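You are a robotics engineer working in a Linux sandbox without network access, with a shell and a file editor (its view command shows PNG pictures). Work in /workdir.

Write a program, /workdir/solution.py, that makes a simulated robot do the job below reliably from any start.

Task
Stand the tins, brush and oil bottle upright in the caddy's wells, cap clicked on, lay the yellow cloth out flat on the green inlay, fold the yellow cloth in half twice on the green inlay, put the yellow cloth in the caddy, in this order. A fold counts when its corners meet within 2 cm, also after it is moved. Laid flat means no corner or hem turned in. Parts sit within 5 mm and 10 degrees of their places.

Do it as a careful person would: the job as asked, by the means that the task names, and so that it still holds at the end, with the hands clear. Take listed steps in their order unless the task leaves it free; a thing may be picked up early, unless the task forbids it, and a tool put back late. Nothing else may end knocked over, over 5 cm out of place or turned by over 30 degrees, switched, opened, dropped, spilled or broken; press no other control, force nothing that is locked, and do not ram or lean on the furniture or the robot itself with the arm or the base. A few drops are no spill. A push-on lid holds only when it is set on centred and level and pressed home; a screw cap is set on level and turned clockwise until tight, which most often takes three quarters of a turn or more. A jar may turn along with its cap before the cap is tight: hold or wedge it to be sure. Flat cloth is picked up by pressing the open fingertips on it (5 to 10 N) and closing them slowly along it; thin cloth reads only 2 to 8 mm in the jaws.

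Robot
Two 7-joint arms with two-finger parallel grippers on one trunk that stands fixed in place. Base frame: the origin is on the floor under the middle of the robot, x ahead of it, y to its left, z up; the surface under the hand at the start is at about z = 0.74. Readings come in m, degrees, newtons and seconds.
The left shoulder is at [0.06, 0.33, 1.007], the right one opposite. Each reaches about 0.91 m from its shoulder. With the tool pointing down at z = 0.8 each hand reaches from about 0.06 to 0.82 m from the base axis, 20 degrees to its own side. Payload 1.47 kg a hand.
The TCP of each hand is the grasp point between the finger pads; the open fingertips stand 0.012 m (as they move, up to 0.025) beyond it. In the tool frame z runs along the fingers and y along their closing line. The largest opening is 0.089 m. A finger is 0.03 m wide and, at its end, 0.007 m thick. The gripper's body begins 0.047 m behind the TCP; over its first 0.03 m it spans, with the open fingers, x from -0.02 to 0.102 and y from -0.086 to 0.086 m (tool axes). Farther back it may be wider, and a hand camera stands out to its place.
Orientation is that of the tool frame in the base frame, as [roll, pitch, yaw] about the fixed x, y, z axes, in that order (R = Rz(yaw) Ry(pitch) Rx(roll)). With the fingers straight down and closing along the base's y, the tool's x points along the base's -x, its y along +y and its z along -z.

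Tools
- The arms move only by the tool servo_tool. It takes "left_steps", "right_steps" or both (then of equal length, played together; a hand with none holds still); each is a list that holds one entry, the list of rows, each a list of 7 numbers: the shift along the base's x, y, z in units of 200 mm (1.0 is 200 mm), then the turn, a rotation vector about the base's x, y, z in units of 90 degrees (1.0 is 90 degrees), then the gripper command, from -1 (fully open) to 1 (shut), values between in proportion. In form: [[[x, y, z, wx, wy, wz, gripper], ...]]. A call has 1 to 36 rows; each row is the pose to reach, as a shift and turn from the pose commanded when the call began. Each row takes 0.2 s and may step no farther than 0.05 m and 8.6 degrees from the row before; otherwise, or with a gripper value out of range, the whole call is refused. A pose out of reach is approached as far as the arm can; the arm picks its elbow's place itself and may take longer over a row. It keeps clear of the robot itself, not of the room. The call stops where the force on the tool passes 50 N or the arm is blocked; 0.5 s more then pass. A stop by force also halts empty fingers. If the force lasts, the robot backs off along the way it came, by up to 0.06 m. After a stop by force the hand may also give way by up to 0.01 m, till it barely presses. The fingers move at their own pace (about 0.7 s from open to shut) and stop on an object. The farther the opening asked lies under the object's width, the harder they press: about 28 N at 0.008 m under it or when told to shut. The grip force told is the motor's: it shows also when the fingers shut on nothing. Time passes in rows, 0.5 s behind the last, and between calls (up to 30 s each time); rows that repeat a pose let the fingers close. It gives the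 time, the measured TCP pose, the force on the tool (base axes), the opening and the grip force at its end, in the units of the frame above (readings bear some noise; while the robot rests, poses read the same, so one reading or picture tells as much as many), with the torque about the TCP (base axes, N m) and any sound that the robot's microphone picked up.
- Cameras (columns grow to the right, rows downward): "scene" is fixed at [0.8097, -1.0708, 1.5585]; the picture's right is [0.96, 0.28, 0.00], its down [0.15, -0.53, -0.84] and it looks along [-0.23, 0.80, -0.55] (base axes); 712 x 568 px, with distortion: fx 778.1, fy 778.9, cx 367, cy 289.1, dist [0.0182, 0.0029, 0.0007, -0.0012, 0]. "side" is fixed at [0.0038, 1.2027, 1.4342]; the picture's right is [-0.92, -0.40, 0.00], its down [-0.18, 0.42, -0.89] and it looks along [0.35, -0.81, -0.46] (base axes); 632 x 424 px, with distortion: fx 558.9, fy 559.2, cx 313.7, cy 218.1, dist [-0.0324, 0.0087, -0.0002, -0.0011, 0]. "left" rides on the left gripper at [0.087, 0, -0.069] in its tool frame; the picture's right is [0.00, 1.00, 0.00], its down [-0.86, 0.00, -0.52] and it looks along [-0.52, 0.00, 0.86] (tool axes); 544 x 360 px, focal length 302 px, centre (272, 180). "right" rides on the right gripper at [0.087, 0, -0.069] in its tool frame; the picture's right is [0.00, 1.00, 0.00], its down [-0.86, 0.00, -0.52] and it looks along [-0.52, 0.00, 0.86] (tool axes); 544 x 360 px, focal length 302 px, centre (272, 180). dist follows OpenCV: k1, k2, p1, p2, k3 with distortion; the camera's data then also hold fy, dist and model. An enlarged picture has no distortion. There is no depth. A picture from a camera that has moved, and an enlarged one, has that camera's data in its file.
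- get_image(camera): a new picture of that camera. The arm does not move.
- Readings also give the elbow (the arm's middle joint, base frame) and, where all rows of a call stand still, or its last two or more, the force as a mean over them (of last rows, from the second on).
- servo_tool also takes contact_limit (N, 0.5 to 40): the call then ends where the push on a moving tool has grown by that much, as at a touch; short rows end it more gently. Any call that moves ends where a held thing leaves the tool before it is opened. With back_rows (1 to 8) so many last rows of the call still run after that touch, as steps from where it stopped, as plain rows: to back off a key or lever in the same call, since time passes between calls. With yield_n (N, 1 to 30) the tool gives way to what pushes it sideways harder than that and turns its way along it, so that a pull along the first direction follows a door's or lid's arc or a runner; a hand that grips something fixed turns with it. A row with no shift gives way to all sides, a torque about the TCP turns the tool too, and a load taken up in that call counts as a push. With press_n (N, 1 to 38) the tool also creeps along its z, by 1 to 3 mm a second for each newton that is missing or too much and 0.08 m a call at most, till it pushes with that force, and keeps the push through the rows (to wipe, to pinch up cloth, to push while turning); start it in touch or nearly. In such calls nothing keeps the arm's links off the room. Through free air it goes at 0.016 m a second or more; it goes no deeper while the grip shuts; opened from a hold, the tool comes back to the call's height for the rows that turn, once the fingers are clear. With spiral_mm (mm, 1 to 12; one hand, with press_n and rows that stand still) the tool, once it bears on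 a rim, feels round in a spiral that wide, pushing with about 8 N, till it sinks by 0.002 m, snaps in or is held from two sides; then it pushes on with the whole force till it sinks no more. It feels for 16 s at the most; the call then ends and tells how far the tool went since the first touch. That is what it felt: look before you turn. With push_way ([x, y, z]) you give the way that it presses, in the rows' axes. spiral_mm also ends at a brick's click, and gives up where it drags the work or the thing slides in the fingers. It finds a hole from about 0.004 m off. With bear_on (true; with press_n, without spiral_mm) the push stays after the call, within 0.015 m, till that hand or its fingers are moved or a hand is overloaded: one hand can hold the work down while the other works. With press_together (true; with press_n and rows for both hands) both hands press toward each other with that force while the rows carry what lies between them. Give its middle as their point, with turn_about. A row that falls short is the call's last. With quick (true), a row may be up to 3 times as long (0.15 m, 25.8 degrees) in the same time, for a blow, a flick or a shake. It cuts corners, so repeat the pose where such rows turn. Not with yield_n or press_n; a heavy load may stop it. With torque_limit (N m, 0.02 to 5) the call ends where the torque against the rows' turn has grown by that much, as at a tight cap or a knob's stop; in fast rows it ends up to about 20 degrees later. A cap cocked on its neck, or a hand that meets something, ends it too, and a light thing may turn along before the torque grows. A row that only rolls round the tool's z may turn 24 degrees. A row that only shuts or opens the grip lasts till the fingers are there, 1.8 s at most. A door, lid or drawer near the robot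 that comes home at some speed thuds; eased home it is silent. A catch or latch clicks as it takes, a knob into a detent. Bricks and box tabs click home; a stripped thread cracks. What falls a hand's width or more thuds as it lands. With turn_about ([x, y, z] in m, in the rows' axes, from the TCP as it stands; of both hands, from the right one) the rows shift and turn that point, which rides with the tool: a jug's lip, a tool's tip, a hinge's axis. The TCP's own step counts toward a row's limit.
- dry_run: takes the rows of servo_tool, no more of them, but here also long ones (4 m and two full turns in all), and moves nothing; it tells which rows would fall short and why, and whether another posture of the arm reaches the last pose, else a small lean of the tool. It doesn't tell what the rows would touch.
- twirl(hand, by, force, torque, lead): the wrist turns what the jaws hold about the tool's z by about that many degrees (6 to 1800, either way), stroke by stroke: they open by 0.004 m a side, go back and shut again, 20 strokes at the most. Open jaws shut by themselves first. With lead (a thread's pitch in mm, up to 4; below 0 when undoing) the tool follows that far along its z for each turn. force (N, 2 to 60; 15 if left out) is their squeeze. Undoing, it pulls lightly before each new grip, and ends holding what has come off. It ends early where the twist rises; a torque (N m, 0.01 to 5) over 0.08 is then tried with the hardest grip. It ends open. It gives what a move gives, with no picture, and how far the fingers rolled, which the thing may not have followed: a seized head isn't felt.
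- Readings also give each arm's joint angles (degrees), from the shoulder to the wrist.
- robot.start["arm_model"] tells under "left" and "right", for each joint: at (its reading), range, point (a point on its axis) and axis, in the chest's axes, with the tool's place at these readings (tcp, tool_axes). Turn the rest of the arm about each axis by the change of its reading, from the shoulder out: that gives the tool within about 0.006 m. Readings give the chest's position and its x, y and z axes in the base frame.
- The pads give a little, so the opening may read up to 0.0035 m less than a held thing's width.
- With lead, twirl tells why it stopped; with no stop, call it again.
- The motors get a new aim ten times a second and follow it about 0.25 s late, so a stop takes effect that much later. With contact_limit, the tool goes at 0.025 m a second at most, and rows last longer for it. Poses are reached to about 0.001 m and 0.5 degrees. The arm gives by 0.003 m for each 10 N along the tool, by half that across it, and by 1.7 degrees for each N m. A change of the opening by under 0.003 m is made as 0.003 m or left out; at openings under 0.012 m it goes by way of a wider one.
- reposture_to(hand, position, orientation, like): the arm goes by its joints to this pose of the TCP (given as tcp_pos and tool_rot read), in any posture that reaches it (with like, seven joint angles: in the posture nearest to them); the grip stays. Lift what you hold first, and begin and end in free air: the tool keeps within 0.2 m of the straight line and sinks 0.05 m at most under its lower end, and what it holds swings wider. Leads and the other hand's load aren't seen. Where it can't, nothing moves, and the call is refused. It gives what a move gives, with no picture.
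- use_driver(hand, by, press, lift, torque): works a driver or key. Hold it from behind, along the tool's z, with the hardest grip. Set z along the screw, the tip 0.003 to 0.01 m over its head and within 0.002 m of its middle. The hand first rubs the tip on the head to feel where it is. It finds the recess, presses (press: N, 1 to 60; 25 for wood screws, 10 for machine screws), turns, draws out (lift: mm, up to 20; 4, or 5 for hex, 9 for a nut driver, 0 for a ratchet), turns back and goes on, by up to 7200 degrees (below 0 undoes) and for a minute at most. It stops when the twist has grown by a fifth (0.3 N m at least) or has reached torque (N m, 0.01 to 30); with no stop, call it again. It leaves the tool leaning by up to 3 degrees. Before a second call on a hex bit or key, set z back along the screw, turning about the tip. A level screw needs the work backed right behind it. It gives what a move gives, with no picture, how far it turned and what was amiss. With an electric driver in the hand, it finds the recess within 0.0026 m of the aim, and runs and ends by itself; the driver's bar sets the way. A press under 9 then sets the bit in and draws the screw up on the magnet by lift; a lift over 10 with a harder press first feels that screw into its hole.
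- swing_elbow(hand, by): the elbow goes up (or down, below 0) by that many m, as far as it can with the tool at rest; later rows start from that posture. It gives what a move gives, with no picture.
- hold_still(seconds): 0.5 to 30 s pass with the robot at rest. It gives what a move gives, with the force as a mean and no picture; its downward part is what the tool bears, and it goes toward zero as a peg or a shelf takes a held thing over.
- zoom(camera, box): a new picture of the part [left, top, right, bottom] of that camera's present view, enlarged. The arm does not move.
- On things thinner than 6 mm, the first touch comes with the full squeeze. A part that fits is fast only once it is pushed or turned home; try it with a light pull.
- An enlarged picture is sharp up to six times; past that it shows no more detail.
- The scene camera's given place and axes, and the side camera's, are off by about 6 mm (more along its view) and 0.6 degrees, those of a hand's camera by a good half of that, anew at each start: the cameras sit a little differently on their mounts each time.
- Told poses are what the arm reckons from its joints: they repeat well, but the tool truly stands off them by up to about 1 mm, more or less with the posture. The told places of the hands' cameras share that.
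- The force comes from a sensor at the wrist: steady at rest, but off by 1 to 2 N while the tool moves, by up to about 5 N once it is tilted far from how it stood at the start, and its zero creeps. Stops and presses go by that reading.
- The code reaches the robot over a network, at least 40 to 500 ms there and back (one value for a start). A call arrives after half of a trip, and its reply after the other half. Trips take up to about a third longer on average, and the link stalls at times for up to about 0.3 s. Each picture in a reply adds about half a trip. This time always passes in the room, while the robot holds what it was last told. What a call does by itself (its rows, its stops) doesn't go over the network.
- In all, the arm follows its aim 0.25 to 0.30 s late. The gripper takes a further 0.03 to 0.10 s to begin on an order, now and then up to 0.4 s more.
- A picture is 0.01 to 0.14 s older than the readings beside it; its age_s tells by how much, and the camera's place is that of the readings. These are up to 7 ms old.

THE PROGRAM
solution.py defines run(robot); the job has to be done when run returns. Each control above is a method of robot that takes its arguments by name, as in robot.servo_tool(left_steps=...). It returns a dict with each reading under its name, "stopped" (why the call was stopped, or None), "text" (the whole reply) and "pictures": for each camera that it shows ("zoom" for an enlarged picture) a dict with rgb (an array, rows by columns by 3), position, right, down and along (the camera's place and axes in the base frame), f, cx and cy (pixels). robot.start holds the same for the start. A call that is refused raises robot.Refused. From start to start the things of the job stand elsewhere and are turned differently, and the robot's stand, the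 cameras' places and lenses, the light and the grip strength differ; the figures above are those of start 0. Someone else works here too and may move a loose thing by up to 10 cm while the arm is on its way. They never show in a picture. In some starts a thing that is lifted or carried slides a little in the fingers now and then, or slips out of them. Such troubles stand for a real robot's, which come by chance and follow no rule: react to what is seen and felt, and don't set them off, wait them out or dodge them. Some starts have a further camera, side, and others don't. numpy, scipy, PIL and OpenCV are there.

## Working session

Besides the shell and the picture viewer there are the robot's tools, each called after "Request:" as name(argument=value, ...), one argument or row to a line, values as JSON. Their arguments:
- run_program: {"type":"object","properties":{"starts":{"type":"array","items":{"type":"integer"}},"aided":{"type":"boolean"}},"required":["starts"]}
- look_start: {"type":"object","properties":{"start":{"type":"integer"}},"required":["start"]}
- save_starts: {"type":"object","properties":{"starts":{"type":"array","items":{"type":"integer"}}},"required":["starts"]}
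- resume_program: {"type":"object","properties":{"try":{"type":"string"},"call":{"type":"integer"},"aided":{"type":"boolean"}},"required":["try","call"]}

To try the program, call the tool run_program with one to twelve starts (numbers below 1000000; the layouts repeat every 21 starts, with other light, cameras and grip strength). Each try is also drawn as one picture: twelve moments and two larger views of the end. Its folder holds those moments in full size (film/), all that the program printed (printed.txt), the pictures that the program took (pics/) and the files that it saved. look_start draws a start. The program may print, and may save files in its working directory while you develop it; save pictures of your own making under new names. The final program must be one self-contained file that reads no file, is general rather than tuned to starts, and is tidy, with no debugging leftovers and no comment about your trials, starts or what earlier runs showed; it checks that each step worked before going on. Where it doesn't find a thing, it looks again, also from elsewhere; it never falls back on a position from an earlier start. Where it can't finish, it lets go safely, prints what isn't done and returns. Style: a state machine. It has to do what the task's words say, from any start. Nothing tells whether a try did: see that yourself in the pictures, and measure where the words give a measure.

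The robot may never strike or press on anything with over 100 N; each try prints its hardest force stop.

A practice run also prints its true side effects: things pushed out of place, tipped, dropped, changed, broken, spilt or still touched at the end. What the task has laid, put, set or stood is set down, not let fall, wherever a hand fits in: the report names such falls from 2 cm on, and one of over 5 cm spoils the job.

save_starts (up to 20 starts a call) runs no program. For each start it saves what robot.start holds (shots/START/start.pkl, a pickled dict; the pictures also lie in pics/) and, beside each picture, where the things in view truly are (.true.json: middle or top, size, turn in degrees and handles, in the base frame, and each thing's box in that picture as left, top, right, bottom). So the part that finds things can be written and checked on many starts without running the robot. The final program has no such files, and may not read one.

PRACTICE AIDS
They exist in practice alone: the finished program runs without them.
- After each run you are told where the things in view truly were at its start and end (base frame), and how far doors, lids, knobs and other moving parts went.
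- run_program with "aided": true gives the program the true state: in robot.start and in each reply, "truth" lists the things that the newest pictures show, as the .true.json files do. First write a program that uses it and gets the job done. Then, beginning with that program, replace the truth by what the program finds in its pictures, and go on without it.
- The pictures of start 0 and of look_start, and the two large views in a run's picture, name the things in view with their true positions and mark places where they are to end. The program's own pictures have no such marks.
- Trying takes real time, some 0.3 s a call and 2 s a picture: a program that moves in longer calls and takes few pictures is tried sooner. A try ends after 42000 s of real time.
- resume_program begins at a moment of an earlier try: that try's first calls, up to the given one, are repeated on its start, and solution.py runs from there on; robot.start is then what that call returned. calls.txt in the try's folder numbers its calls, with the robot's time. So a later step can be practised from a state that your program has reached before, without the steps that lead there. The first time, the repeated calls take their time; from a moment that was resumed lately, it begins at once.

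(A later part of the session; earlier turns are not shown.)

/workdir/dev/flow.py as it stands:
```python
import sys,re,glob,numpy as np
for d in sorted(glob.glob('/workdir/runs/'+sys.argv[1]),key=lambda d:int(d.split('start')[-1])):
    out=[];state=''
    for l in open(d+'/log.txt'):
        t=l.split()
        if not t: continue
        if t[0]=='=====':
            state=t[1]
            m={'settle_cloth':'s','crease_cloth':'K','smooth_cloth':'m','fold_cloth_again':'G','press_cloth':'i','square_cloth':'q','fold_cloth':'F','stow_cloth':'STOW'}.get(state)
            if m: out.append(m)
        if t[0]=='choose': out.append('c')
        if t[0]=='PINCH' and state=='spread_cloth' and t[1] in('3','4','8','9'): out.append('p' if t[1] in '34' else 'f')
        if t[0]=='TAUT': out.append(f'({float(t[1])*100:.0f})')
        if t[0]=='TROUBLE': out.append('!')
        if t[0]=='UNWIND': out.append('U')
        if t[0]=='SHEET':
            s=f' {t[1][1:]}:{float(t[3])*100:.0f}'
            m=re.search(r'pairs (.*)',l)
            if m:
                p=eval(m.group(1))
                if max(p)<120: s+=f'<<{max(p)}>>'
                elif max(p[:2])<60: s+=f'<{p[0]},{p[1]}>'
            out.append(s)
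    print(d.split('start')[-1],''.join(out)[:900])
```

```bash
cd /workdir && python3 dev/flow.py '105_start50' | cut -c1-230 | head -90; cat dev/sheets.py
```

```text
50  0:23c(35)U 1:74c(36) 2:74c(19) 3:74U 4:45c(28) 5:73c(21) 6:77c(21) 7:83c(39) 8:89c(24) 9:96s 10:99c(27) 11:100c(27)U 12:99K 13:94c(26) 14:100c(27) 15:100c(27) 16:100c(27)U 17:101c(27) 18:100c(27) 19:101c(27) 20:99c(27) 21:101c
"montage of the looks of a run: sheets.py RUN k k k"
exec(open('/workdir/dev/ld.py').read())
def plan_of(run,k,cell=0.002):
    f=glob.glob(f'/workdir/runs/{run}/k{k:02d}_*.pkl')[0]; (views,o),t=pickle.load(open(f,'rb'))
    Vs=[]
    for d in views: v=View.__new__(View); v.__dict__.update(d); Vs.append(v)
    plan=Plan((o[0]-0.06,o[1]-0.1),(o[0]+0.54,o[1]+0.46),cell)
    return Vs,plan,o,t
if __name__=='__main__':
    out=[]
    for a in sys.argv[1:]:
        run,ks=a.split(':')
        for k in ks.split(','):
            Vs,plan,o,t=plan_of(run,int(k)); S=Sheet.find(Vs,plan,0.742); im=np.ascontiguousarray(S.picture[...,::-1])
            for c in (t['own_corners'] if t else []): cv2.circle(im,tuple(plan.index(c)[::-1].astype(int)),3,(0,0,255),1)
            im=np.ascontiguousarray(im[::-1,::-1]); cv2.putText(im,f"{run.split('start')[1]}:{k}",(3,14),0,0.5,(255,255,255),1); out.append(im)
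    while len(out)%5: out.append(0*out[0])
    cv2.imwrite('/tmp/a.png',np.vstack([np.hstack(out[i:i+5]) for i in range(0,len(out),5)]))
```

```bash
cd /workdir && python3 dev/flow.py '105*' | cut -c1-420; grep -h "SHEET" runs/105_start50/log.txt | cut -c1-260 | tail -14; grep -h "SHEET" runs/105_start45/log.txt | cut -c1-260 | tail -14
```

```text
44 U!U 0:20c(17) 1:98s 2:99K 3:95c(27) 4:100q 5:101F 6:51<4,6>GU 9:26<<9>>i 10:26<<9>>STOW! 11:26<<9>>STOW 12:25<<17>>
45  0:20c(26) 1:39c(35) 2:71c 3:70c(21) 4:77c(39) 5:76c(22) 6:79 7:28c(37) 8:64c(39) 9:92c(24) 10:97s 11:98c(26) 12:95c(39) 13:89c(27) 14:100K 15:97c(25) 16:100c(25) 17:88c(28) 18:90c(28) 19:90 20:38c 21:42c(24)U 22:87
46 U!U 0:26 1:27c(36) 2:62c(26) 3:99K 4:96c(27) 5:100F 6:51<7,1>G 9:26<<13>>i 10:26<<14>>STOW 11:25<<15>>
48 U! 0:19c(32) 1:65c(31) 2:65c(38) 3:60c(38) 4:96c(28) 5:100K! 6:100K! 7:100c(27) 8:101K 9:99c(27)U 10:102q 11:102F 12:52<3,18>G 15:26<<19>>i 16:26<<19>>STOW 17:25<<30>>
49 !!!!!!!!!!!!!
50  0:23c(35)U 1:74c(36) 2:74c(19) 3:74U 4:45c(28) 5:73c(21) 6:77c(21) 7:83c(39) 8:89c(24) 9:96s 10:99c(27) 11:100c(27)U 12:99K 13:94c(26) 14:100c(27) 15:100c(27) 16:100c(27)U 17:101c(27) 18:100c(27) 19:101c(27) 20:99c(27) 21:101c(27) 22:101
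51  0:30c(36)U 1:56c(24) 2:90c(27) 3:99K! 4:99K! 5:99c(26) 6:101K! 7:101K! 8:101c(27) 9:99K! 10:99K! 11:99c(27)U 12:101c(27) 13:99K! 14:99K! 15:99c(27) 16:100K! 17:100K! 18:100c(27) 19:100K! 20:99K 21:98c(26) 22:96c(27)U 23:99c(27) 24:99c(27) 25:100q 26:99F 27:51<4,3>G
52  0:18c!!!!!!!!!!!!!
53 U!!!!!!!!!!!!!
54  0:25c(38) 1:78c(23) 2:94c(26) 3:100K 4:98c(26) 5:100q 6:101F 7:52<3,7>G 10:30s 11:30c(17) 12:34c(34) 13:37c(30) 14:56c(43) 15:62s 16:63c(26) 17:100K 18:99c(27) 19:100qU 20:101F 21:52<6,6>G
55 U!!!! 0:17c(31) 1:57c(38) 2:64c(23) 3:75c(18) 4:54s 5:70c(21) 6:80c(41) 7:76c(22) 8:66s 9:83c(26) 10:89c(24) 11:100K 12:98c(26)U 13:97c(27) 14:99c(27) 15:96c(27)U 16:99c(27) 17:99q 18:95c(27) 19:98c(26)U 20:97c(27) 21:98c(27)! 22:25c(26)U 23:81
56  0:21c(41) 1:50c(48) 2:48c(28) 3:100K! 4:100K! 5:100c(26) 6:100K! 7:99K 8:97c(27)U 9:100q 10:101F 11:51<13,2>G! 14:51<13,2>G! 17:51<13,2> 18:46c(31) 19:68c(27)UU 20:74c(27) 21:99K 22:93c(27)U 23:100F 24:51<5,4>G 27:29s 28:29c(17) 29:32c(16) 30:33c(40)! 31:24c(38) 32:41c(26) 33:43
   SHEET k9 area 0.965 L [402, 415] W [297, 280] short [8, -2, 4, 13, 2, 1, 16, -4] over [-32, 8, -105] | open 0.96 c [[470, 48, 25], [423, 303, 19], [32, 281, 0], [72, -9, 0]] pairs [403, 392, 259, 293, 497, 470]
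   SHEET k10 area 0.987 L [410, 416] W [296, 289] short [1, -3, 2, 6, 4, -1, 15, -3] over [-36, 3, -92] | open 0.98 c [[481, 49, 8], [426, 316, 19], [36, 284, 0], [74, -4, 0]] pairs [411, 392, 273, 290, 503, 476]
   SHEET k11 area 0.998 L [410, 414] W [298, 293] short [1, -2, 0, 3, 1, 3, -4, 15] over [-9, -37, -75] | open 0.99 c [[17, 41, 4], [14, 333, 0], [421, 343, 11], [401, 70, 19]] pairs [385, 407, 292, 274, 504, 468]
   SHEET k12 area 0.994 L [413, 413] W [298, 290] short [-1, -1, 1, 5, 2, -2, 3, 4] over [-31, -58, -59] | open 0.98 c [[431, 59, 14], [428, 345, 13], [36, 360, 0], [34, 66, 0]] pairs [397, 393, 286, 294, 497, 483]
   SHEET k13 area 0.941 L [396, 416] W [282, 287] short [14, -1, 14, 12, -2, 0, 7, 3] over [-25, -56, -62] | open 0.92 c [[415, 58, 14], [419, 345, 14], [27, 357, 0], [37, 78, 0]] pairs [379, 392, 287, 279, 490, 466]
   SHEET k14 area 1.001 L [412, 414] W [297, 294] short [-1, -2, 1, 2, 3, -1, 1, -4] over [-12, -52, -30] | open 0.99 c [[418, 53, 11], [439, 337, 17], [40, 390, 0], [12, 98, 0]] pairs [409, 403, 285, 293, 507, 490]
   SHEET k15 area 1.003 L [416, 414] W [299, 294] short [-4, -3, 0, 2, -2, 6, -2, 18] over [-14, -45, -74] | open 0.98 c [[16, 46, 0], [23, 340, 0], [420, 344, 13], [403, 69, 19]] pairs [388, 397, 294, 276, 502, 467]
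   SHEET k16 area 0.999 L [410, 416] W [296, 295] short [1, -4, 1, 2, 2, -2, 11, 0] over [-26, -50, -59] | open 0.98 c [[422, 49, 15], [427, 336, 18], [36, 360, 0], [29, 65, 0]] pairs [394, 392, 287, 295, 496, 482]
   SHEET k17 area 1.008 L [415, 417] W [298, 295] short [-3, -5, 0, 1, -2, 3, -2, 17] over [-14, -47, -74] | open 0.97 c [[15, 48, 0], [19, 344, 0], [423, 344, 13], [402, 69, 18]] pairs [388, 404, 296, 276, 504, 472]
   SHEET k18 area 1.004 L [411, 418] W [298, 293] short [0, -5, 0, 3, 2, -2, -1, -4] over [-14, -42, -76] | open 0.99 c [[419, 50, 16], [427, 343, 7], [15, 342, 0], [20, 46, 0]] pairs [399, 412, 293, 296, 499, 504]
   SHEET k19 area 1.010 L [416, 416] W [299, 295] short [-4, -4, -1, 1, -2, 0, -2, 18] over [-11, -42, -73] | open 0.98 c [[16, 44, 0], [16, 342, 3], [419, 345, 14], [403, 68, 18]] pairs [388, 403, 298, 277, 503, 474]
   SHEET k20 area 0.987 L [408, 408] W [298, 292] short [4, 4, 0, 4, 2, -2, 0, -1] over [-24, -53, -53] | open 0.97 c [[420, 53, 15], [426, 343, 12], [36, 366, 0], [28, 71, 1]] pairs [393, 391, 290, 295, 496, 482]
   SHEET k21 area 1.007 L [417, 415] W [298, 295] short [-4, -3, 0, 1, -1, 0, -4, 17] over [-12, -41, -73] | open 0.99 c [[16, 43, 0], [16, 341, 1], [420, 345, 13], [404, 67, 19]] pairs [389, 404, 298, 279, 505, 475]
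   SHEET k22 area 1.009 L [412, 419] W [298, 294] short [-1, -6, 0, 2, 2, -2, 14, -4] over [-18, -49, -68] | open 0.99 c [[423, 49, 16], [413, 332, 17], [22, 352, 0], [23, 56, 2]] pairs [400, 392, 283, 296, 503, 478]
   SHEET k9 area 0.920 L [303, 270] W [402, 385] short [114, 138, -100, -92, 17, 22, -3, 18] over [-68, 6, -20] | open 0.91 c [[117, -8, 3], [379, 43, 19], [362, 399, 1], [92, 368, 15]] pairs [377, 357, 267, 272, 475, 434]
   SHEET k10 area 0.974 L [406, 417] W [290, 290] short [5, -4, 7, 7, 1, 3, -1, 17] over [-75, 14, -135] | open 0.96 c [[88, -9, 11], [77, 274, 0], [488, 286, 7], [469, 28, 0]] pairs [383, 411, 283, 259, 497, 463]
   SHEET k11 area 0.978 L [403, 416] W [291, 292] short [7, -2, 5, 5, 1, 1, -1, 16] over [-80, 9, -115] | open 0.97 c [[98, -6, 7], [82, 278, 0], [491, 306, 6], [476, 42, 0]] pairs [381, 410, 285, 264, 502, 459]
   SHEET k12 area 0.948 L [389, 414] W [297, 281] short [20, 1, 4, 12, 17, 3, 6, 0] over [-20, -19, -92] | open 0.94 c [[446, 45, 6], [424, 318, 18], [22, 309, 2], [72, 48, 13]] pairs [374, 402, 274, 266, 499, 444]
   SHEET k13 area 0.890 L [253, 303] W [407, 374] short [153, 115, -101, -84, 17, 19, 6, -4] over [-67, 12, -30] | open 0.89 c [[71, 390, 7], [352, 373, 0], [398, 43, 10], [133, -7, 0]] pairs [402, 333, 282, 270, 477, 439]
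   SHEET k14 area 0.996 L [415, 412] W [296, 294] short [-2, 0, 1, 2, 10, -1, 6, 2] over [-12, -44, -80] | open 0.98 c [[428, 52, 5], [409, 318, 10], [17, 343, 0], [30, 68, 17]] pairs [399, 393, 267, 276, 504, 454]
   SHEET k15 area 0.969 L [413, 407] W [286, 292] short [0, 5, 10, 7, 10, -2, 5, 2] over [-14, -43, -83] | open 0.96 c [[428, 51, 4], [403, 318, 10], [19, 338, 0], [33, 66, 17]] pairs [395, 385, 268, 273, 500, 448]
   SHEET k16 area 0.999 L [415, 413] W [294, 295] short [-3, -1, 3, 2, 9, 0, 11, 1] over [-39, -46, -72] | open 0.98 c [[458, 58, 3], [433, 327, 7], [43, 342, 0], [62, 67, 17]] pairs [396, 390, 270, 276, 503, 453]
   SHEET k17 area 0.877 L [338, 400] W [282, 297] short [66, 20, 13, 5, 2, 17, 0, -3] over [-39, 30, -98] | open 0.87 c [[105, -34, 0], [54, 234, 0], [434, 324, 13], [398, 68, 14]] pairs [311, 391, 273, 259, 486, 382]
   SHEET k18 area 0.897 L [361, 388] W [292, 293] short [47, 27, 5, 4, -1, 15, -4, 0] over [-41, 20, -82] | open 0.89 c [[86, -18, 9], [56, 253, 0], [427, 342, 17], [407, 87, 10]] pairs [338, 382, 273, 256, 496, 388]
   SHEET k19 area 0.905 L [354, 398] W [298, 293] short [53, 20, 1, 3, 2, 14, -2, -3] over [-33, -14, -62] | open 0.9 c [[65, 15, 5], [49, 290, 0], [434, 359, 13], [392, 108, 11]] pairs [340, 391, 276, 254, 505, 388]
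   SHEET k20 area 0.385 L [389, 283] W [149, 176] short  over [-73, -20, -96] | open 0.39 c [[326, 285, 35], [132, 234, 10], [128, 169, 0], [149, 113, 0]] pairs [249, 66, 202, 60, 232, 123]
   SHEET k21 area 0.424 L [401, 291] W [155, 202] short  over [-62, -12, -100] | open 0.42 c [[362, 310, 30], [128, 243, 10], [111, 163, 0], [139, 97, 3]] pairs [310, 82, 244, 72, 292, 147]
   SHEET k22 area 0.868 L [364, 362] W [293, 290] short [48, 49, 5, 6, 3, 14, -5, -5] over [-89, -50, -74] | open 0.87 c [[422, 346, 10], [434, 78, 10], [92, 59, 4], [123, 327, 0]] pairs [300, 343, 268, 270, 437, 399]
```

```bash
cd /workdir && python3 dev/sheets.py 105_start50:10,11,12,13,14,15,16,17,18,21 105_start45:11,12,13,14,15,16,17,18,19,22
```

```text
(no output)
```

View /tmp/a.png

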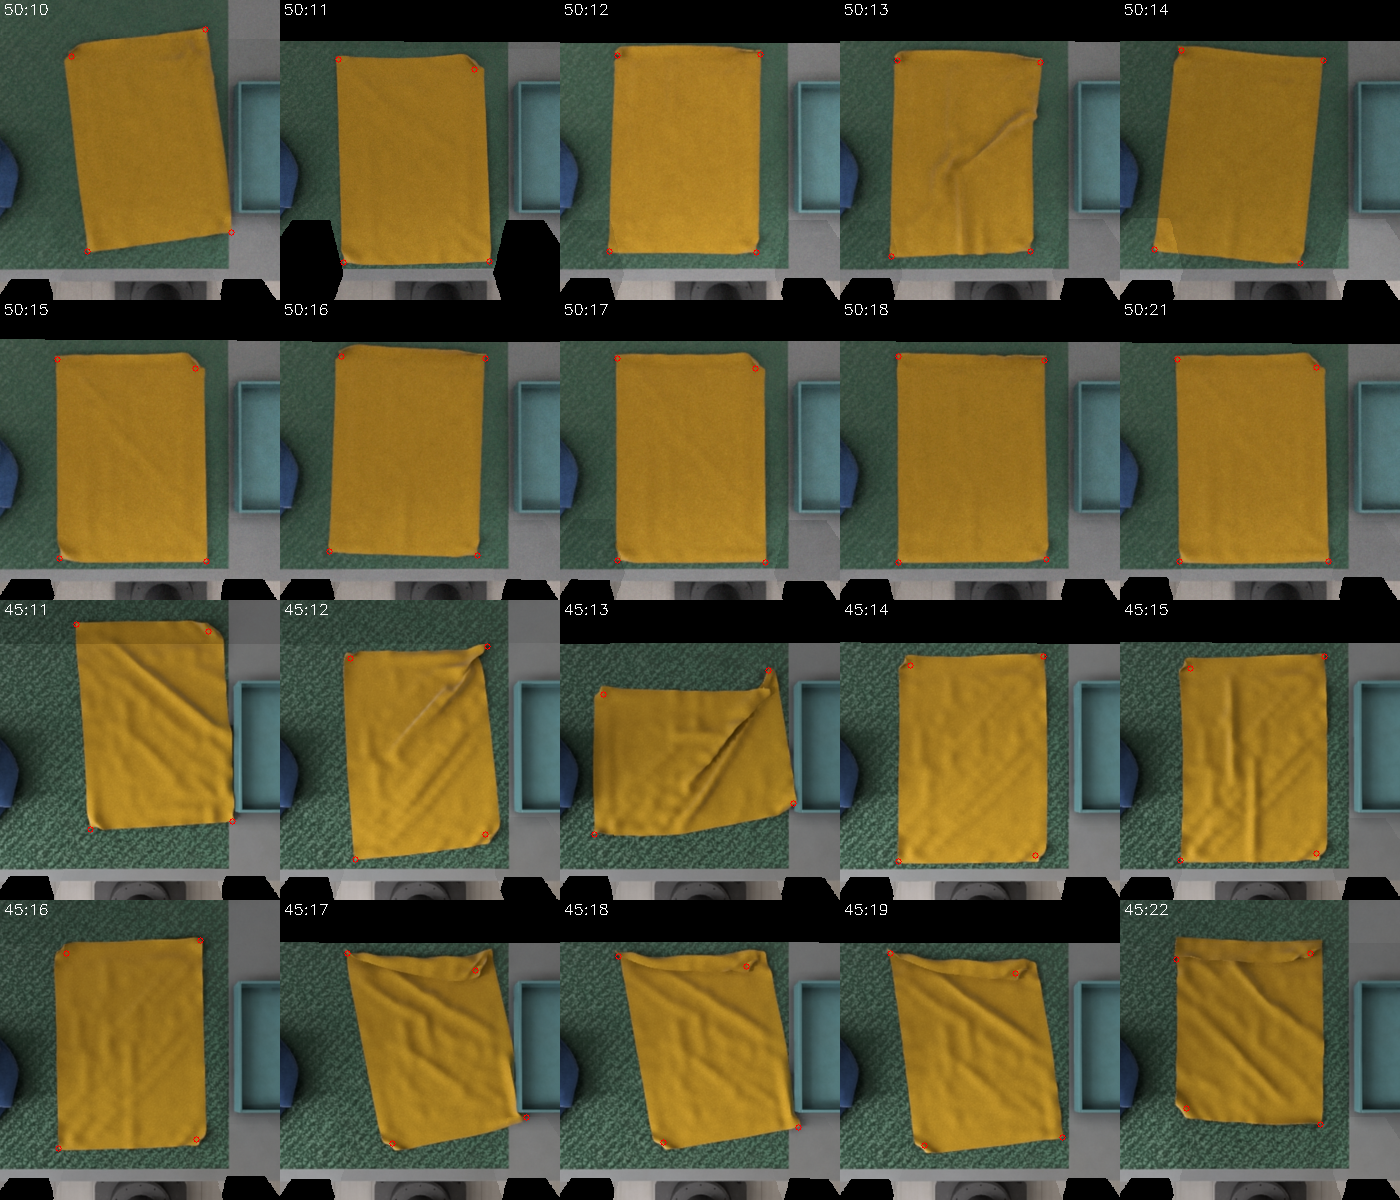

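```bash
cd /workdir && grep -n "find_inlay" -A28 runs/105_start52/log.txt | cut -c1-260 | head -70; cat src/10_motion.py | sed -n 60,337p
```

```text
306:===== find_inlay None 173
307-#174 servo_tool t=371.9 real2  n9 R[0.3602, -0.3789, 1.0795][0, 0, 0] F[-0.3, 0.0, 0.0] w0.0888 g0.0
308-#175 servo_tool t=376.1 real3  n15 L[0.4256, -0.195, 1.079][-38, 40, -31] F[-0.8, 0.2, 0.0] w0.0888 g0.1
309-#176 get_image t=None real1 {'camera': 'left'}
310-#177 servo_tool t=378.8 real1  n4 L[0.4678, -0.2273, 0.9378][-38, 40, -31] F[-1.1, -0.2, 0.5] w0.0888 g0.0
311-#178 get_image t=None real1 {'camera': 'left'}
312-   left 2 0.8148148148148148 [ 1.91280351e-03 -8.08893586e-04 -1.78601996e-03 -1.96822987e-03
313- -3.57074376e-05  5.80676480e-03]
314-#179 servo_tool t=383.1 real3  n12 L[0.4178, -0.0207, 1.1174][0, 31, 0] F[-0.4, -0.5, 0.1] w0.0888 g0.0
315-#180 get_image t=None real1 {'camera': 'left'}
316-   inlay 0.309 -0.181 0.244 200 [ 0.54782233 -0.32056856  0.76687844] 0.011964294541333229 [0.0019128035063830033, -0.0008088935862265545, -0.0017860199648382132, -0.001968229874544024, -3.570743758660633e-05, 0.005806764796916541]
317-===== look_at_cloth None 180
318-#181 servo_tool t=385.2 real1  n1 L[0.4406, -0.0009, 1.119][0, 31, 0] F[-0.9, -0.3, 0.2] w0.0888 g0.0 n1 R[0.36, -0.3801, 1.0802][0, 0, 0] F[-0.1, -0.2, -0.1] w0.0888 g0.0
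319-#182 servo_tool t=386.6 real1  n1 L[0.4409, -0.0004, 1.1165][0, 31, 1] F[-0.8, -0.1, -0.1] w0.0888 g0.1
320-#183 get_image t=None real1 {'camera': 'left'}
321-#184 zoom t=None real1 {'camera': 'left', 'box': [141, 69, 369, 219]}
322-   kept 0 look
323-   SHEET k0 area 0.185 L [210, 171] W [101, 134] short  over [-122, -132, -141] | open 0.19 c [[171, 244, 0], [121, 187, 10], [301, 133, 0], [224, 261, 31]] pairs [64, 188, 76, 153, 171, 129]
324-===== judge_cloth None 184
325-===== spread_cloth None 184
326-#185 dry_run t=None real4 every row is in reach
327-#186 servo_tool t=398.5 real5  n15 L[0.451, 0.0056, 0.7936][-24, 0, 0] F[-0.8, 0.1, -0.1] w0.0433 g0.1 n15 R[0.6152, -0.0256, 0.7952][-5, -6, 0] F[-0.2, 0.2, 0.6] w0.0428 g0.1
328-   choose 4.65 5.07 169 [([0.43, 0.004], 1.0), ([0.638, -0.038], 0.67)]
329-#187 servo_tool t=399.9 real7  n2 L[0.4513, 0.0071, 0.7775][-24, 0, 0] F[-1.1, -0.1, -0.1] w0.0433 g0.0 n2 R[0.6161, -0.0261, 0.7781][-5, -6, 0] F[-0.1, -0.4, 0.3] w0.0428 g0.0
330-#188 servo_tool t=401.2 real7  n1 L[0.451, 0.0063, 0.7694][-24, 0, 0] F[-1.2, -0.4, 1.4] w0.0433 g0.0 n1 R[0.6152, -0.0254, 0.7708][-5, -6, 1] F[0.2, -0.6, 0.3] w0.0428 g0.0
331-#189 servo_tool t=403.1 real13 {'press_n': 6.1, 'push_way': [0, 0, -1]} n4 L[0.4513, 0.0061, 0.7679][-24, 0, 0] F[-1.4, -0.1, 4.7] w0.0433 g0.6 n4 R[0.6163, -0.0246, 0.7665][-5, -6, 1] F[-0.7, -0.4, 5.1] w0.0433 g0.1
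332-   press left 4.8 -0.93 [-0.1   0.26]
333-   press right 4.8 -0.7 [-5.82  1.11]
334-#190 servo_tool t=404.9 real14 {'press_n': 6.1, 'push_way': [0, 0, -1]} n4 L[0.451, 0.0059, 0.7674][-24, 0, 1] F[-0.9, 0.0, 5.1] w0.0433 g0.4 n4 R[0.6166, -0.0245, 0.7661][-5, -6, 2] F[-0.2, -0.5, 6.1] w0.0433 g0.8
    return np.array([xy[0], xy[1], z], float)


def pose(p, face=0.0, lean=(0.0, 0.0), opening=WIDE):
    """A hand pose. A single number as lean tips the fingers toward the camera's side."""
    if np.isscalar(lean):
        lean = lean * heading(face)
    return np.array([p[0], p[1], p[2], face, lean[0], lean[1], opening], float)


def moved(q, by=(0.0, 0.0, 0.0), z=None, opening=None):
    q = np.array(q, float)
    q[:3] += by
    if z is not None:
        q[2] = z
    if opening is not None:
        q[6] = opening
    return q


def lean_matrix(lean):
    return Rotation.from_rotvec([lean[1], -lean[0], 0.0], degrees=True).as_matrix()


def axes(q):
    """The tool's axes (columns) in the base frame."""
    c, s = heading(q[3])
    return lean_matrix(q[4:6]) @ np.array([[c, s, 0.0], [s, -c, 0.0], [0.0, 0.0, -1.0]])


def face_and_lean(frame, near):
    z = frame[:, 2]
    lean = unit(z[:2]) * np.degrees(np.arccos(np.clip(-z[2], -1, 1)))
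    face = azimuth(lean_matrix(lean).T @ frame[:, 0])
    return near + wrap(face - near), lean


def outward(hand, p):
    return azimuth(np.asarray(p)[:2] - SHOULDER[hand][:2])


def wrist(hand, q):
    z = axes(q)[:, 2]
    flange = q[:3] - 0.247 * z
    d = at(heading(outward(hand, flange)), -0.15)
    return flange - 0.076 * unit(d - (d @ z) * z)


def in_reach(hand, q):
    return (norm(wrist(hand, q) - SHOULDER[hand]) < REACH
            and abs(q[3] - outward(hand, q)) < 160)


def drawn_in(hand, q):
    """The pose, brought toward the shoulder as far as is needed to reach it."""
    excess = norm(wrist(hand, q) - SHOULDER[hand]) - REACH + 0.01
    return moved(q, at(-max(excess, 0) * heading(outward(hand, q)), 0))


def tip_length(opening):
    """How far the fingertips stand beyond the TCP."""
    return 0.025 - 0.0131 * ((opening - 0.017) / 0.072) ** 2


def tip_of(q):
    return q[:3] + tip_length(q[6]) * axes(q)[:, 2]


def by_tip(hand, tip, face, lean=(0.0, 0.0)):
    """The pose that has the shut fingertips at a point, leaned on away from the shoulder until it is in reach."""
    q = pose(tip, face, lean, 0.0)
    while True:
        q[:3] = tip - tip_length(0.0) * axes(q)[:, 2]
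        if norm(wrist(hand, q) - SHOULDER[hand]) < REACH - 0.004 or norm(q[4:6]) > 80:
            return q
        q[4:6] += heading(outward(hand, tip))


@functools.lru_cache(maxsize=256)
def hand_model(opening):
    """Spheres (x, y, z, radius in the tool's axes) that trace the fingers and cover the rest of the hand."""
    half, tip = opening / 2, tip_length(opening)
    parts = []
    for s in (-1, 1):
        for back, thick in ((0, 0.007), (0.011, 0.01), (0.023, 0.013), (0.036, 0.016)):
            parts += [(x, s * (half + y), tip - back, 0) for x in (-PAD, -PAD / 2, 0, PAD / 2, PAD) for y in (0, thick)]
        parts += [(0, s * (half + 0.016), tip - 0.05, 0.016), (0, s * (half + 0.026), -0.062, 0.019),
                  (0, s * 0.022, -0.077, 0.03), (0, s * 0.015, -0.115, 0.04)]
    parts += [(0, 0, -z, 0.048) for z in (0.16, 0.2, 0.24, 0.28)]
    parts += [(*CAMERA_MOUNT, 0.02), (0.06, 0, -0.1, 0.014), (-0.053, 0, -0.112, 0.03)]
    return np.array(parts)


def hand_spheres(q):
    model = hand_model(round(q[6], 3))
    return q[:3] + model[:, :3] @ axes(q).T, model[:, 3]


def lowest(q):
    centres, radii = hand_spheres(q)
    return (centres[:, 2] - radii).min()


def strain(hand, q):
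    """How awkward a pose is for the arm; infinite if it is out of reach."""
    if not in_reach(hand, q):
        return np.inf
    span = norm(wrist(hand, q) - SHOULDER[hand])
    back = -q[4:6] @ heading(outward(hand, q))
    return (max(0, span - 0.57) * 15 + max(0, 0.33 - span) * 15 + max(0, back) / 25
            + max(0, abs(q[3] - outward(hand, q)) - 120) / 40)


def pose_of(hand, p, frame, opening):
    face, lean = face_and_lean(frame, outward(hand, p))
    return pose(p, face, lean, opening)


def wrist_spheres(hand, q):
    """The wrist, with the motor that stands out to one side of it or the other."""
    w = wrist(hand, q)
    side = unit(np.cross(axes(q)[:, 2], at(heading(outward(hand, w)), -0.15)))
    return w + np.outer((-0.11, 0.0, 0.11), side), np.array([0.045, 0.055, 0.045])


def arm_spheres(hand, q):
    """The hand and the forearm, with the elbow taken to be up."""
    centres, radii = hand_spheres(q)
    w = wrist(hand, q)
    span = min(norm(w - SHOULDER[hand]), 0.645)
    along = unit(w - SHOULDER[hand])
    a = (span ** 2 + 0.298 ** 2 - 0.351 ** 2) / (2 * span)
    elbow = SHOULDER[hand] + a * along + np.sqrt(max(0.298 ** 2 - a ** 2, 0)) * unit(UP - along[2] * along)
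    forearm = np.linspace(w, elbow, 8)
    return np.vstack([centres, forearm]), np.concatenate([radii, np.full(8, 0.055)])


def gap_between(a, b):
    distance = np.linalg.norm(a[0][:, None] - b[0][None], axis=2)
    return float((distance - a[1][:, None] - b[1][None]).min())


def arms_gap(left, right):
    return gap_between(arm_spheres("left", left), arm_spheres("right", right))


def by_hand(stations):
    """A list of {hand: pose} as {hand: [poses]}."""
    return {h: [poses[h] for poses in stations] for h in stations[0]}


class Arms:
    """Moves the hands along straight pieces between poses and keeps the last readings."""

    def __init__(self, robot):
        self.robot = robot
        self.readings = robot.start
        self.snaps = 0
        self.opening = {h: 0.0 if robot.start[h + "_finger_force"] > 4 else robot.start[h + "_width"]
                        for h in HANDS}

    def call(self, name, **arguments):
        try:
            reply = getattr(self.robot, name)(**arguments)
        except self.robot.Refused as refusal:
            raise Trouble(f"{name} was refused: {refusal}") from None
        if "left_tcp_pos" in reply:
            self.readings = reply
            self.snaps += any("heard" in line and "snap" in line for line in reply["text"].splitlines())
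        return reply

    def read(self, hand, name):
        return np.array(self.readings[f"{hand}_{name}"], float)

    def width(self, hand):
        return float(self.read(hand, "width"))

    def force(self, hand):
        return self.read(hand, "wrist_force")

    def frame(self, hand):
        return Rotation.from_euler("xyz", self.read(hand, "tool_rot"), degrees=True).as_matrix()

    def pose(self, hand):
        p = self.read(hand, "tcp_pos")
        roll = self.read(hand, "joint angles")[6]
        near = azimuth(p - self.read(hand, "elbow")) + SIDE[hand] * roll
        face, lean = face_and_lean(self.frame(hand), near)
        return pose(p, face, lean, self.opening[hand])

    def rows(self, ways, step, turn):
        """Cuts the ways of one or both hands into rows that they play together."""
        last = {h: self.pose(h) for h in ways}
        rows = {h: [] for h in ways}
        for goals in zip(*ways.values()):
            count = 1
            for h, q in zip(ways, goals):
                d = q - last[h]
                count = max(count, int(np.ceil(norm(d[:3]) / step)),
                            int(np.ceil((abs(d[3]) + norm(d[4:6])) / turn)))
            for h, q in zip(ways, goals):
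                rows[h] += [last[h] + (q - last[h]) * k / count for k in range(1, count + 1)]
                last[h] = q
        return rows

    def steps(self, hand, rows):
        """The rows in the servo's units; each turn is told the way round that follows on from the last."""
        p, frame = self.read(hand, "tcp_pos"), self.frame(hand)
        steps, last = [], np.zeros(3)
        for q in rows:
            turn = Rotation.from_matrix(axes(q) @ frame.T).as_rotvec(degrees=True)
            last = min(turn, turn - 360 * unit(turn), key=lambda t: norm(t - last))
            steps.append([float(v) for v in (*(q[:3] - p) / 0.2, *last / 90, np.clip(1 - 2 * q[6] / WIDE, -1, 1))])
        return [steps]

    def move(self, ways, step=0.045, turn=7.0, **options):
        """Plays ways ({hand: [poses]}); returns why it was stopped, or None."""
        rows = self.rows(ways, step, turn)
        total, done = len(next(iter(rows.values()))), 0
        while done < total:
            count = min(36, total - done)
            for h in rows:
                start = self.pose(h)
                swing = [abs(q[3] - start[3]) + norm(q[4:6] - start[4:6]) for q in rows[h][done:done + count]]
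                count = min([count] + [max(k, 1) for k, s in enumerate(swing) if s > 125])
            part = {h: rows[h][done:done + count] for h in rows}
            reply = self.call("servo_tool", **{h + "_steps": self.steps(h, part[h]) for h in part}, **options)
            for h in part:
                self.opening[h] = part[h][-1][6]
            done += count
            if reply["stopped"]:
                return reply["stopped"]
            if done < total and any(norm(self.read(h, "tcp_pos") - part[h][-1][:3]) > 0.004 for h in part):
                if any(norm(self.read(h, "tcp_pos") - part[h][-1][:3]) > 0.03 for h in part):
                    return "fell short"
                rows, done = self.rows({h: rows[h][done:] for h in rows}, step * 1.02, turn * 1.02), 0
                total = len(next(iter(rows.values())))
        return None

    def go(self, ways, slack=0.012, **options):
        """A move through free air that has to arrive."""
        stopped = self.move(ways, **options)
        for h, way in ways.items():
            q = self.pose(h)
            if norm(q[:3] - way[-1][:3]) > slack or norm(q[3:6] - way[-1][3:6]) > 8:
                raise Trouble(f"the {h} hand did not arrive ({stopped or 'out of reach'})")

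    def can_follow(self, ways):
        """Whether the robot's own check finds all of the ways in reach."""
        for coarse in (1, 1.5, 2, 3):
            rows = self.rows(ways, 0.1 * coarse, 25 * coarse)
            if all(len(part) <= 36 for part in rows.values()):
                break
        steps = {h + "_steps": self.steps(h, part[:36]) for h, part in rows.items()}
        return "every row is in reach" in self.call("dry_run", **steps)["text"]

    def shift(self, hand, by=(0.0, 0.0, 0.0), opening=None, **options):
        return self.move({hand: [moved(self.pose(hand), by, opening=opening)]}, **options)

    def reposture(self, hand, by=(0.0, 0.0, 0.0)):
        """Goes to a plain posture with the elbow up and the wrist the right way round, and shifts the hand on the way."""
        joints = self.read(hand, "joint angles")
        bend, roll = (-joints[5], wrap(joints[6] + 180)) if abs(joints[4]) > 100 and joints[5] < 0 else joints[5:]
        log('   UNWIND', hand, joints)  #DBG
        with contextlib.suppress(Trouble):
            self.call("reposture_to", hand=hand, position=(self.read(hand, "tcp_pos") + by).tolist(),
                      orientation=self.read(hand, "tool_rot").tolist(), like=[0.0, -15.0, 0.0, 115.0, 0.0, float(bend), float(roll)])
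        log('   UNWOUND', hand, self.read(hand, "joint angles"))  #DBG

    def is_wound_up(self, hand):
        joints = self.read(hand, "joint angles")
        return np.abs(joints[[0, 2]]).max() > 135 or (abs(joints[4]) > 100 and joints[5] < 0)

    def unlock(self, hand):
        """Bends an elbow that has been stretched past straight, which no straight move can do."""
        if self.read(hand, "joint angles")[3] < 25:
            self.shift(hand, 0.06 * UP, step=0.01)
            self.reposture(hand, at(-0.07 * heading(outward(hand, self.pose(hand))), 0.05))
```

```bash
cd /workdir && cat src/55_scout.py; head -60 dev/debug.py; cat dev/ld.py
```

```text
# ----------------------------------------------------------------------------
# Looking about with the hands' cameras
# ----------------------------------------------------------------------------

class Scout:
    PARKED = {"left": pose((0.36, 0.38, 1.08)), "right": pose((0.36, -0.38, 1.08))}
    LOOKOUTS = (((0.55, -0.27), 90), ((0.47, -0.2), 0), ((0.42, -0.33), -90),
                ((0.5, 0.0), 60), ((0.72, -0.3), 0), ((0.7, 0.0), 20))
    MOUNTING = (0.003, 0.003, 0.006, 0.006, 0.006, 0.006)

    def __init__(self, arms, eyes, room):
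        self.arms, self.eyes, self.room = arms, eyes, room

    def way_to(self, goals, height=0.11, via=None):
        """The stations that take one or both hands to poses, over the top of everything on the table."""
        def raised(q):
            return moved(q, UP * max(0, self.room.table + height - lowest(q)))

        starts = {h: self.arms.pose(h) for h in goals}
        stations = [{h: raised(poses[h]) for h in goals} for poses in (starts, via, goals) if poses]
        stations[0] = {h: drawn_in(h, q) for h, q in stations[0].items()}
        way = stations[:1] * 2 if any(stations[0][h][2] > starts[h][2] + 0.005 for h in goals) else []
        for a, b in zip(stations, stations[1:]):
            count = max(int(max(norm(b[h][:3] - a[h][:3]) / 0.13, norm(b[h][3:6] - a[h][3:6]) / 40)) + 1 for h in goals)
            way += [{h: drawn_in(h, raised(a[h] + (b[h] - a[h]) * k / count)) for h in goals} for k in range(1, count)]
            way += [b]
        if any(stations[-1][h][2] > goals[h][2] for h in goals):
            way += [stations[-1], goals]
        return way

    def travel(self, goals, height=0.11):
        self.arms.go(by_hand(self.way_to(goals, height)))
        for hand, q in goals.items():
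            if q[6] == WIDE and lowest(q) > self.room.table + 0.25 and self.arms.is_wound_up(hand):
                self.arms.reposture(hand)

    def park(self, *hands):
        self.travel({h: self.PARKED[h] for h in hands})

    def view_of(self, hand, target, distance, slants=(0, -15, -30), faces=range(-135, 136, 15)):
        """Goes to the handiest pose that looks at the target and takes a picture; None if there is none."""
        now, options = self.arms.pose(hand), []
        for (rank, slant), face in itertools.product(enumerate(slants), faces):
            q = viewing(target, distance, wrap(face), slant)
            q[2] += max(0, self.room.table + 0.105 - lowest(q))
            options.append((strain(hand, q) + rank + abs(q[3] - now[3]) / 400 + abs(q[3]) / 300, q))
        for _, q in sorted((o for o in options if o[0] < np.inf), key=lambda o: o[0])[:3]:
            try:
                self.travel({hand: q})
            except Trouble:
                continue
            return self.eyes.look(hand)
        return None

    def lookout(self, k):
        xy, face = self.LOOKOUTS[k]
        return self.view_of("right", at(xy, self.room.table), 0.48, (0,), (face, face / 2))

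    def find_caddy(self):
        """Looks until the caddy shows; returns it with the picture."""
        for k in range(len(self.LOOKOUTS)):
            view = self.lookout(k)
            caddy = view and Caddy.find(view, self.room.table, self.room.stowed)
            if caddy:
                return caddy, view
        raise Trouble("the caddy was not found")

    def measure_caddy(self):
        """Measures the caddy's place from several sides; the first time, also the table's height
        and the right camera's mounting error."""
        room = self.room
        caddy, first = self.find_caddy()
        views = [self.view_of("right", caddy.point(0, -0.07), 0.27, slants, faces)
                 for slants, faces in (((31, 15), (130, 110)), ((0,), (0,)), ((31, 15), (-130, -110)))]
        views = [first] + [view for view in views if view]
        known = "right" in self.eyes.correction
        spread = None if known else (0.014, 0.014, 0.008, 0.05) + self.MOUNTING
        caddy, share, correction = caddy.fit(views, 0.014, room.stowed, spread)
        log('   caddy', caddy.top, caddy.yaw, share, correction)  #DBG
        if share < 0.5 or len(views) < 3:
            raise Trouble("the views of the caddy do not agree")
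        room.set_caddy(caddy)
        if not known:
            room.table = caddy.top[2] - caddy.HEIGHT
            self.adjust("right", correction, first)

    def calibrate_left(self):
        """Learns the left camera's mounting error from views of the caddy."""
        caddy = self.room.caddy
        faces = outward("left", caddy.top) + np.array([0, -15, 15])
        views = [self.view_of("left", caddy.point(0, 0.03), distance, (-20, -30, -40, -50), faces)
                 for distance in (0.45, 0.3)]
        views = [view for view in views if view]
        if views:
            _, share, correction = caddy.fit(views, 0.014, self.room.stowed, (0.0002,) * 4 + self.MOUNTING)
            log('   left', len(views), share, correction)  #DBG
            if share > 0.3:
                return self.adjust("left", correction, views[0])
        raise Trouble("the left camera does not find the caddy where the right one did")

    def adjust(self, hand, correction, view):
        """Keeps a camera's mounting error, and the colour that it gives the table beside the caddy."""
        caddy = self.room.caddy
        beside = np.array([caddy.point(x, y, -caddy.HEIGHT) for x in (-0.2, -0.17, -0.145, 0.145, 0.17, 0.2)
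                           for y in np.linspace(-0.12, 0.12, 13)])
        self.eyes.grey[hand] = np.median(view.sample(view.rgb, beside[view.sees(beside)]), axis=0)
        self.eyes.correction[hand] = correction

    def caddy_stands(self, view, least=0.45, slack=0.003):
        """Whether the picture shows the caddy where it was measured."""
        caddy, share, _ = self.room.caddy.fit([view], 0.004, self.room.stowed)
        log('   caddy check', np.round((caddy.top - self.room.caddy.top) * 1000, 1), round(caddy.yaw - self.room.caddy.yaw, 2), round(share, 2))  #DBG
        return share > least and norm(caddy.top - self.room.caddy.top) < slack

# ---- development only
import time as _time, pickle as _pickle
_LOG=open('log.txt','w')
def log(*a):
    print(*a,file=_LOG); _LOG.flush()
_call0=Arms.call
_N=[0]; _T0=_time.time(); TRUTH={}
def _call(self,name,**k):
    t=_time.time()
    try: r=_call0(self,name,**k)
    except Trouble as e:
        log('REFUSED',e); raise
    _N[0]+=1
    s=f'#{_N[0]} {name} t={r.get("time_s")} real{_time.time()-t:.0f}'
    if name=='servo_tool':
        s+=' '+str({a:b for a,b in k.items() if 'steps' not in a} or '')
        for h in HANDS:
            if h+'_steps' in k:
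                s+=f' n{len(k[h+"_steps"][0])} {h[0].upper()}{np.round(self.pose(h)[:3],4).tolist()}{np.round(self.pose(h)[3:6]).astype(int).tolist()} F{r[h+"_wrist_force"]} w{r[h+"_width"]} g{r[h+"_finger_force"]}'
        extra=[l for l in r['text'].split('\n') if not l.startswith(('time_s','left_','right_','chest','left joints','right joints'))]
        if extra: s+=' | '+' '.join(extra)[:200]
    elif name=='dry_run': s+=' '+r['text'][:400]
    else: s+=' '+str(k)
    if r.get('truth'):
        for x in r['truth']:
            TRUTH[x['name']+('T' if 'top' in x else '')]=x
    log(s)
    return r
Arms.call=_call
for _x in []: pass
def truth0(robot):
    for x in robot.start.get('truth',[]): TRUTH[x['name']+('T' if 'top' in x else '')]=x
def logcloth(tag=''):
    if 'yellow cloth' not in TRUTH: return None
    t=TRUTH['yellow cloth']; c=np.array(t['own_corners'])
    log('   CLOTH',tag,t['own_corners'],t['lies_open'],t['top_z'],'sides',np.round(np.linalg.norm(c-np.roll(c,-1,0),axis=1),3))
    return c

NAMES={POLISH:'polish tin',WAX:'wax tin',BOTTLE:'oil bottle',CAP:'black bottle cap',BRUSH:'dusting brush'}
def logtruth(shape,place):
    t=TRUTH.get(NAMES[shape])
    if t: log('      vs truth',np.round((place[0]-t['centre'])*1000,1),'truth',t['centre'],t['yaw'],t['tilt'])
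_K=[0]
def keep(tag,*things):
    _pickle.dump((things,TRUTH.get('yellow cloth')),open(f'k{_K[0]:02d}_{tag}.pkl','wb')); log('   kept',_K[0],tag); _K[0]+=1
def bare(v):
    return {k:x for k,x in v.__dict__.items() if k not in ('tones','colours','clear')}
def logsheet(F,S,views,tag='look'):
    keep(tag,[bare(v) for v in views],(F.inlay.near,F.inlay.right-0.33*(tag=='tray')))
    if S is None: return
    o=np.array([F.inlay.near,F.inlay.right]); t=TRUTH.get('yellow cloth'); s=''
    if t:
        c=np.array(t['own_corners']); d=np.linalg.norm(c[:,None]-c[None],axis=2)
        s=f" | open {t['lies_open']} c {((c-[*o,0.741])*1000).round().astype(int).tolist()} pairs {[round(1000*d[i,j]) for i,j in ((0,3),(1,2),(0,1),(2,3),(0,2),(1,3))]}"
    log(f"   SHEET k{_K[0]-1} area {S.area/LONG/SHORT:.3f} L {[round(1000*S.length(a)) for a in (0.1,0.9)]} W {[round(1000*S.width(a)) for a in (0.1,0.9)]} short {[round(v*1000) for v in S.shortfalls()] if S.nearly_open else ''} over {(F.inlay.overhang(S.border)*1000).round().astype(int).tolist()}"+s)
def logcloth2(F,tag):
    if 'yellow cloth' not in TRUTH: return
    F.arms.call('get_image',camera='scene'); o=np.array([F.inlay.near,F.inlay.right,0.741])
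    log('   ',tag,((np.array(TRUTH['yellow cloth']['own_corners'])-o)*1000).round().astype(int).tolist(),'tips',[((tip_of(F.arms.pose(h))-o)*1000).round().astype(int).tolist() for h in HANDS])
import glob,json,re,sys,pickle,time
exec(''.join(open(f).read() for f in sorted(glob.glob('/workdir/src/*.py')))); log=lambda *a:None
def calls(run):
    return {int(l.split()[0][1:]):l for l in open(f'/workdir/runs/{run}/log.txt') if l.startswith('#')}
def picname(run,n):
    "picture of my call number n (get_image / zoom)"
    C=calls(run); k=sum(1 for i,l in C.items() if i<=n and l.split()[1] in('get_image','zoom'))
    F=[f for f in sorted(glob.glob(f'/workdir/runs/{run}/pics/*.png'),key=lambda f:int(f.split('/')[-1].split('_')[0])) if not f.split('/')[-1].startswith('000')]
    return F,k
def load(f,tool=None,corr=None,grey=None):
    d=json.load(open(f[:-4]+'.json')); d['rgb']=cv2.imread(f)[...,::-1]; return View(d,tool,corr,grey)
def pic(run,n):
    F,k=picname(run,n); return F[k-1]
def lastpose(run,n,h='R'):
    C=calls(run)
    for i in range(n,0,-1):
        m=re.search(' '+h+r'(\[[^]]*\])(\[[^]]*\]) F\[[^]]*\] w([\d.]+)',C.get(i,''))
        if m: return np.array(eval(m.group(1))+eval(m.group(2))+[float(m.group(3))],float)
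def caddy_of(run):
    L=[l for l in re.findall(r'   caddy \[[^]]*\][^[]*\[[^]]*\]',open(f'/workdir/runs/{run}/log.txt').read()) if not l.endswith('[]')][-1]
    v=[float(x) for x in re.findall(r'-?\d+\.\d*(?:e-?\d+)?',L)]
    return Caddy(v[:3],v[3]),np.array(v[5:11])
```

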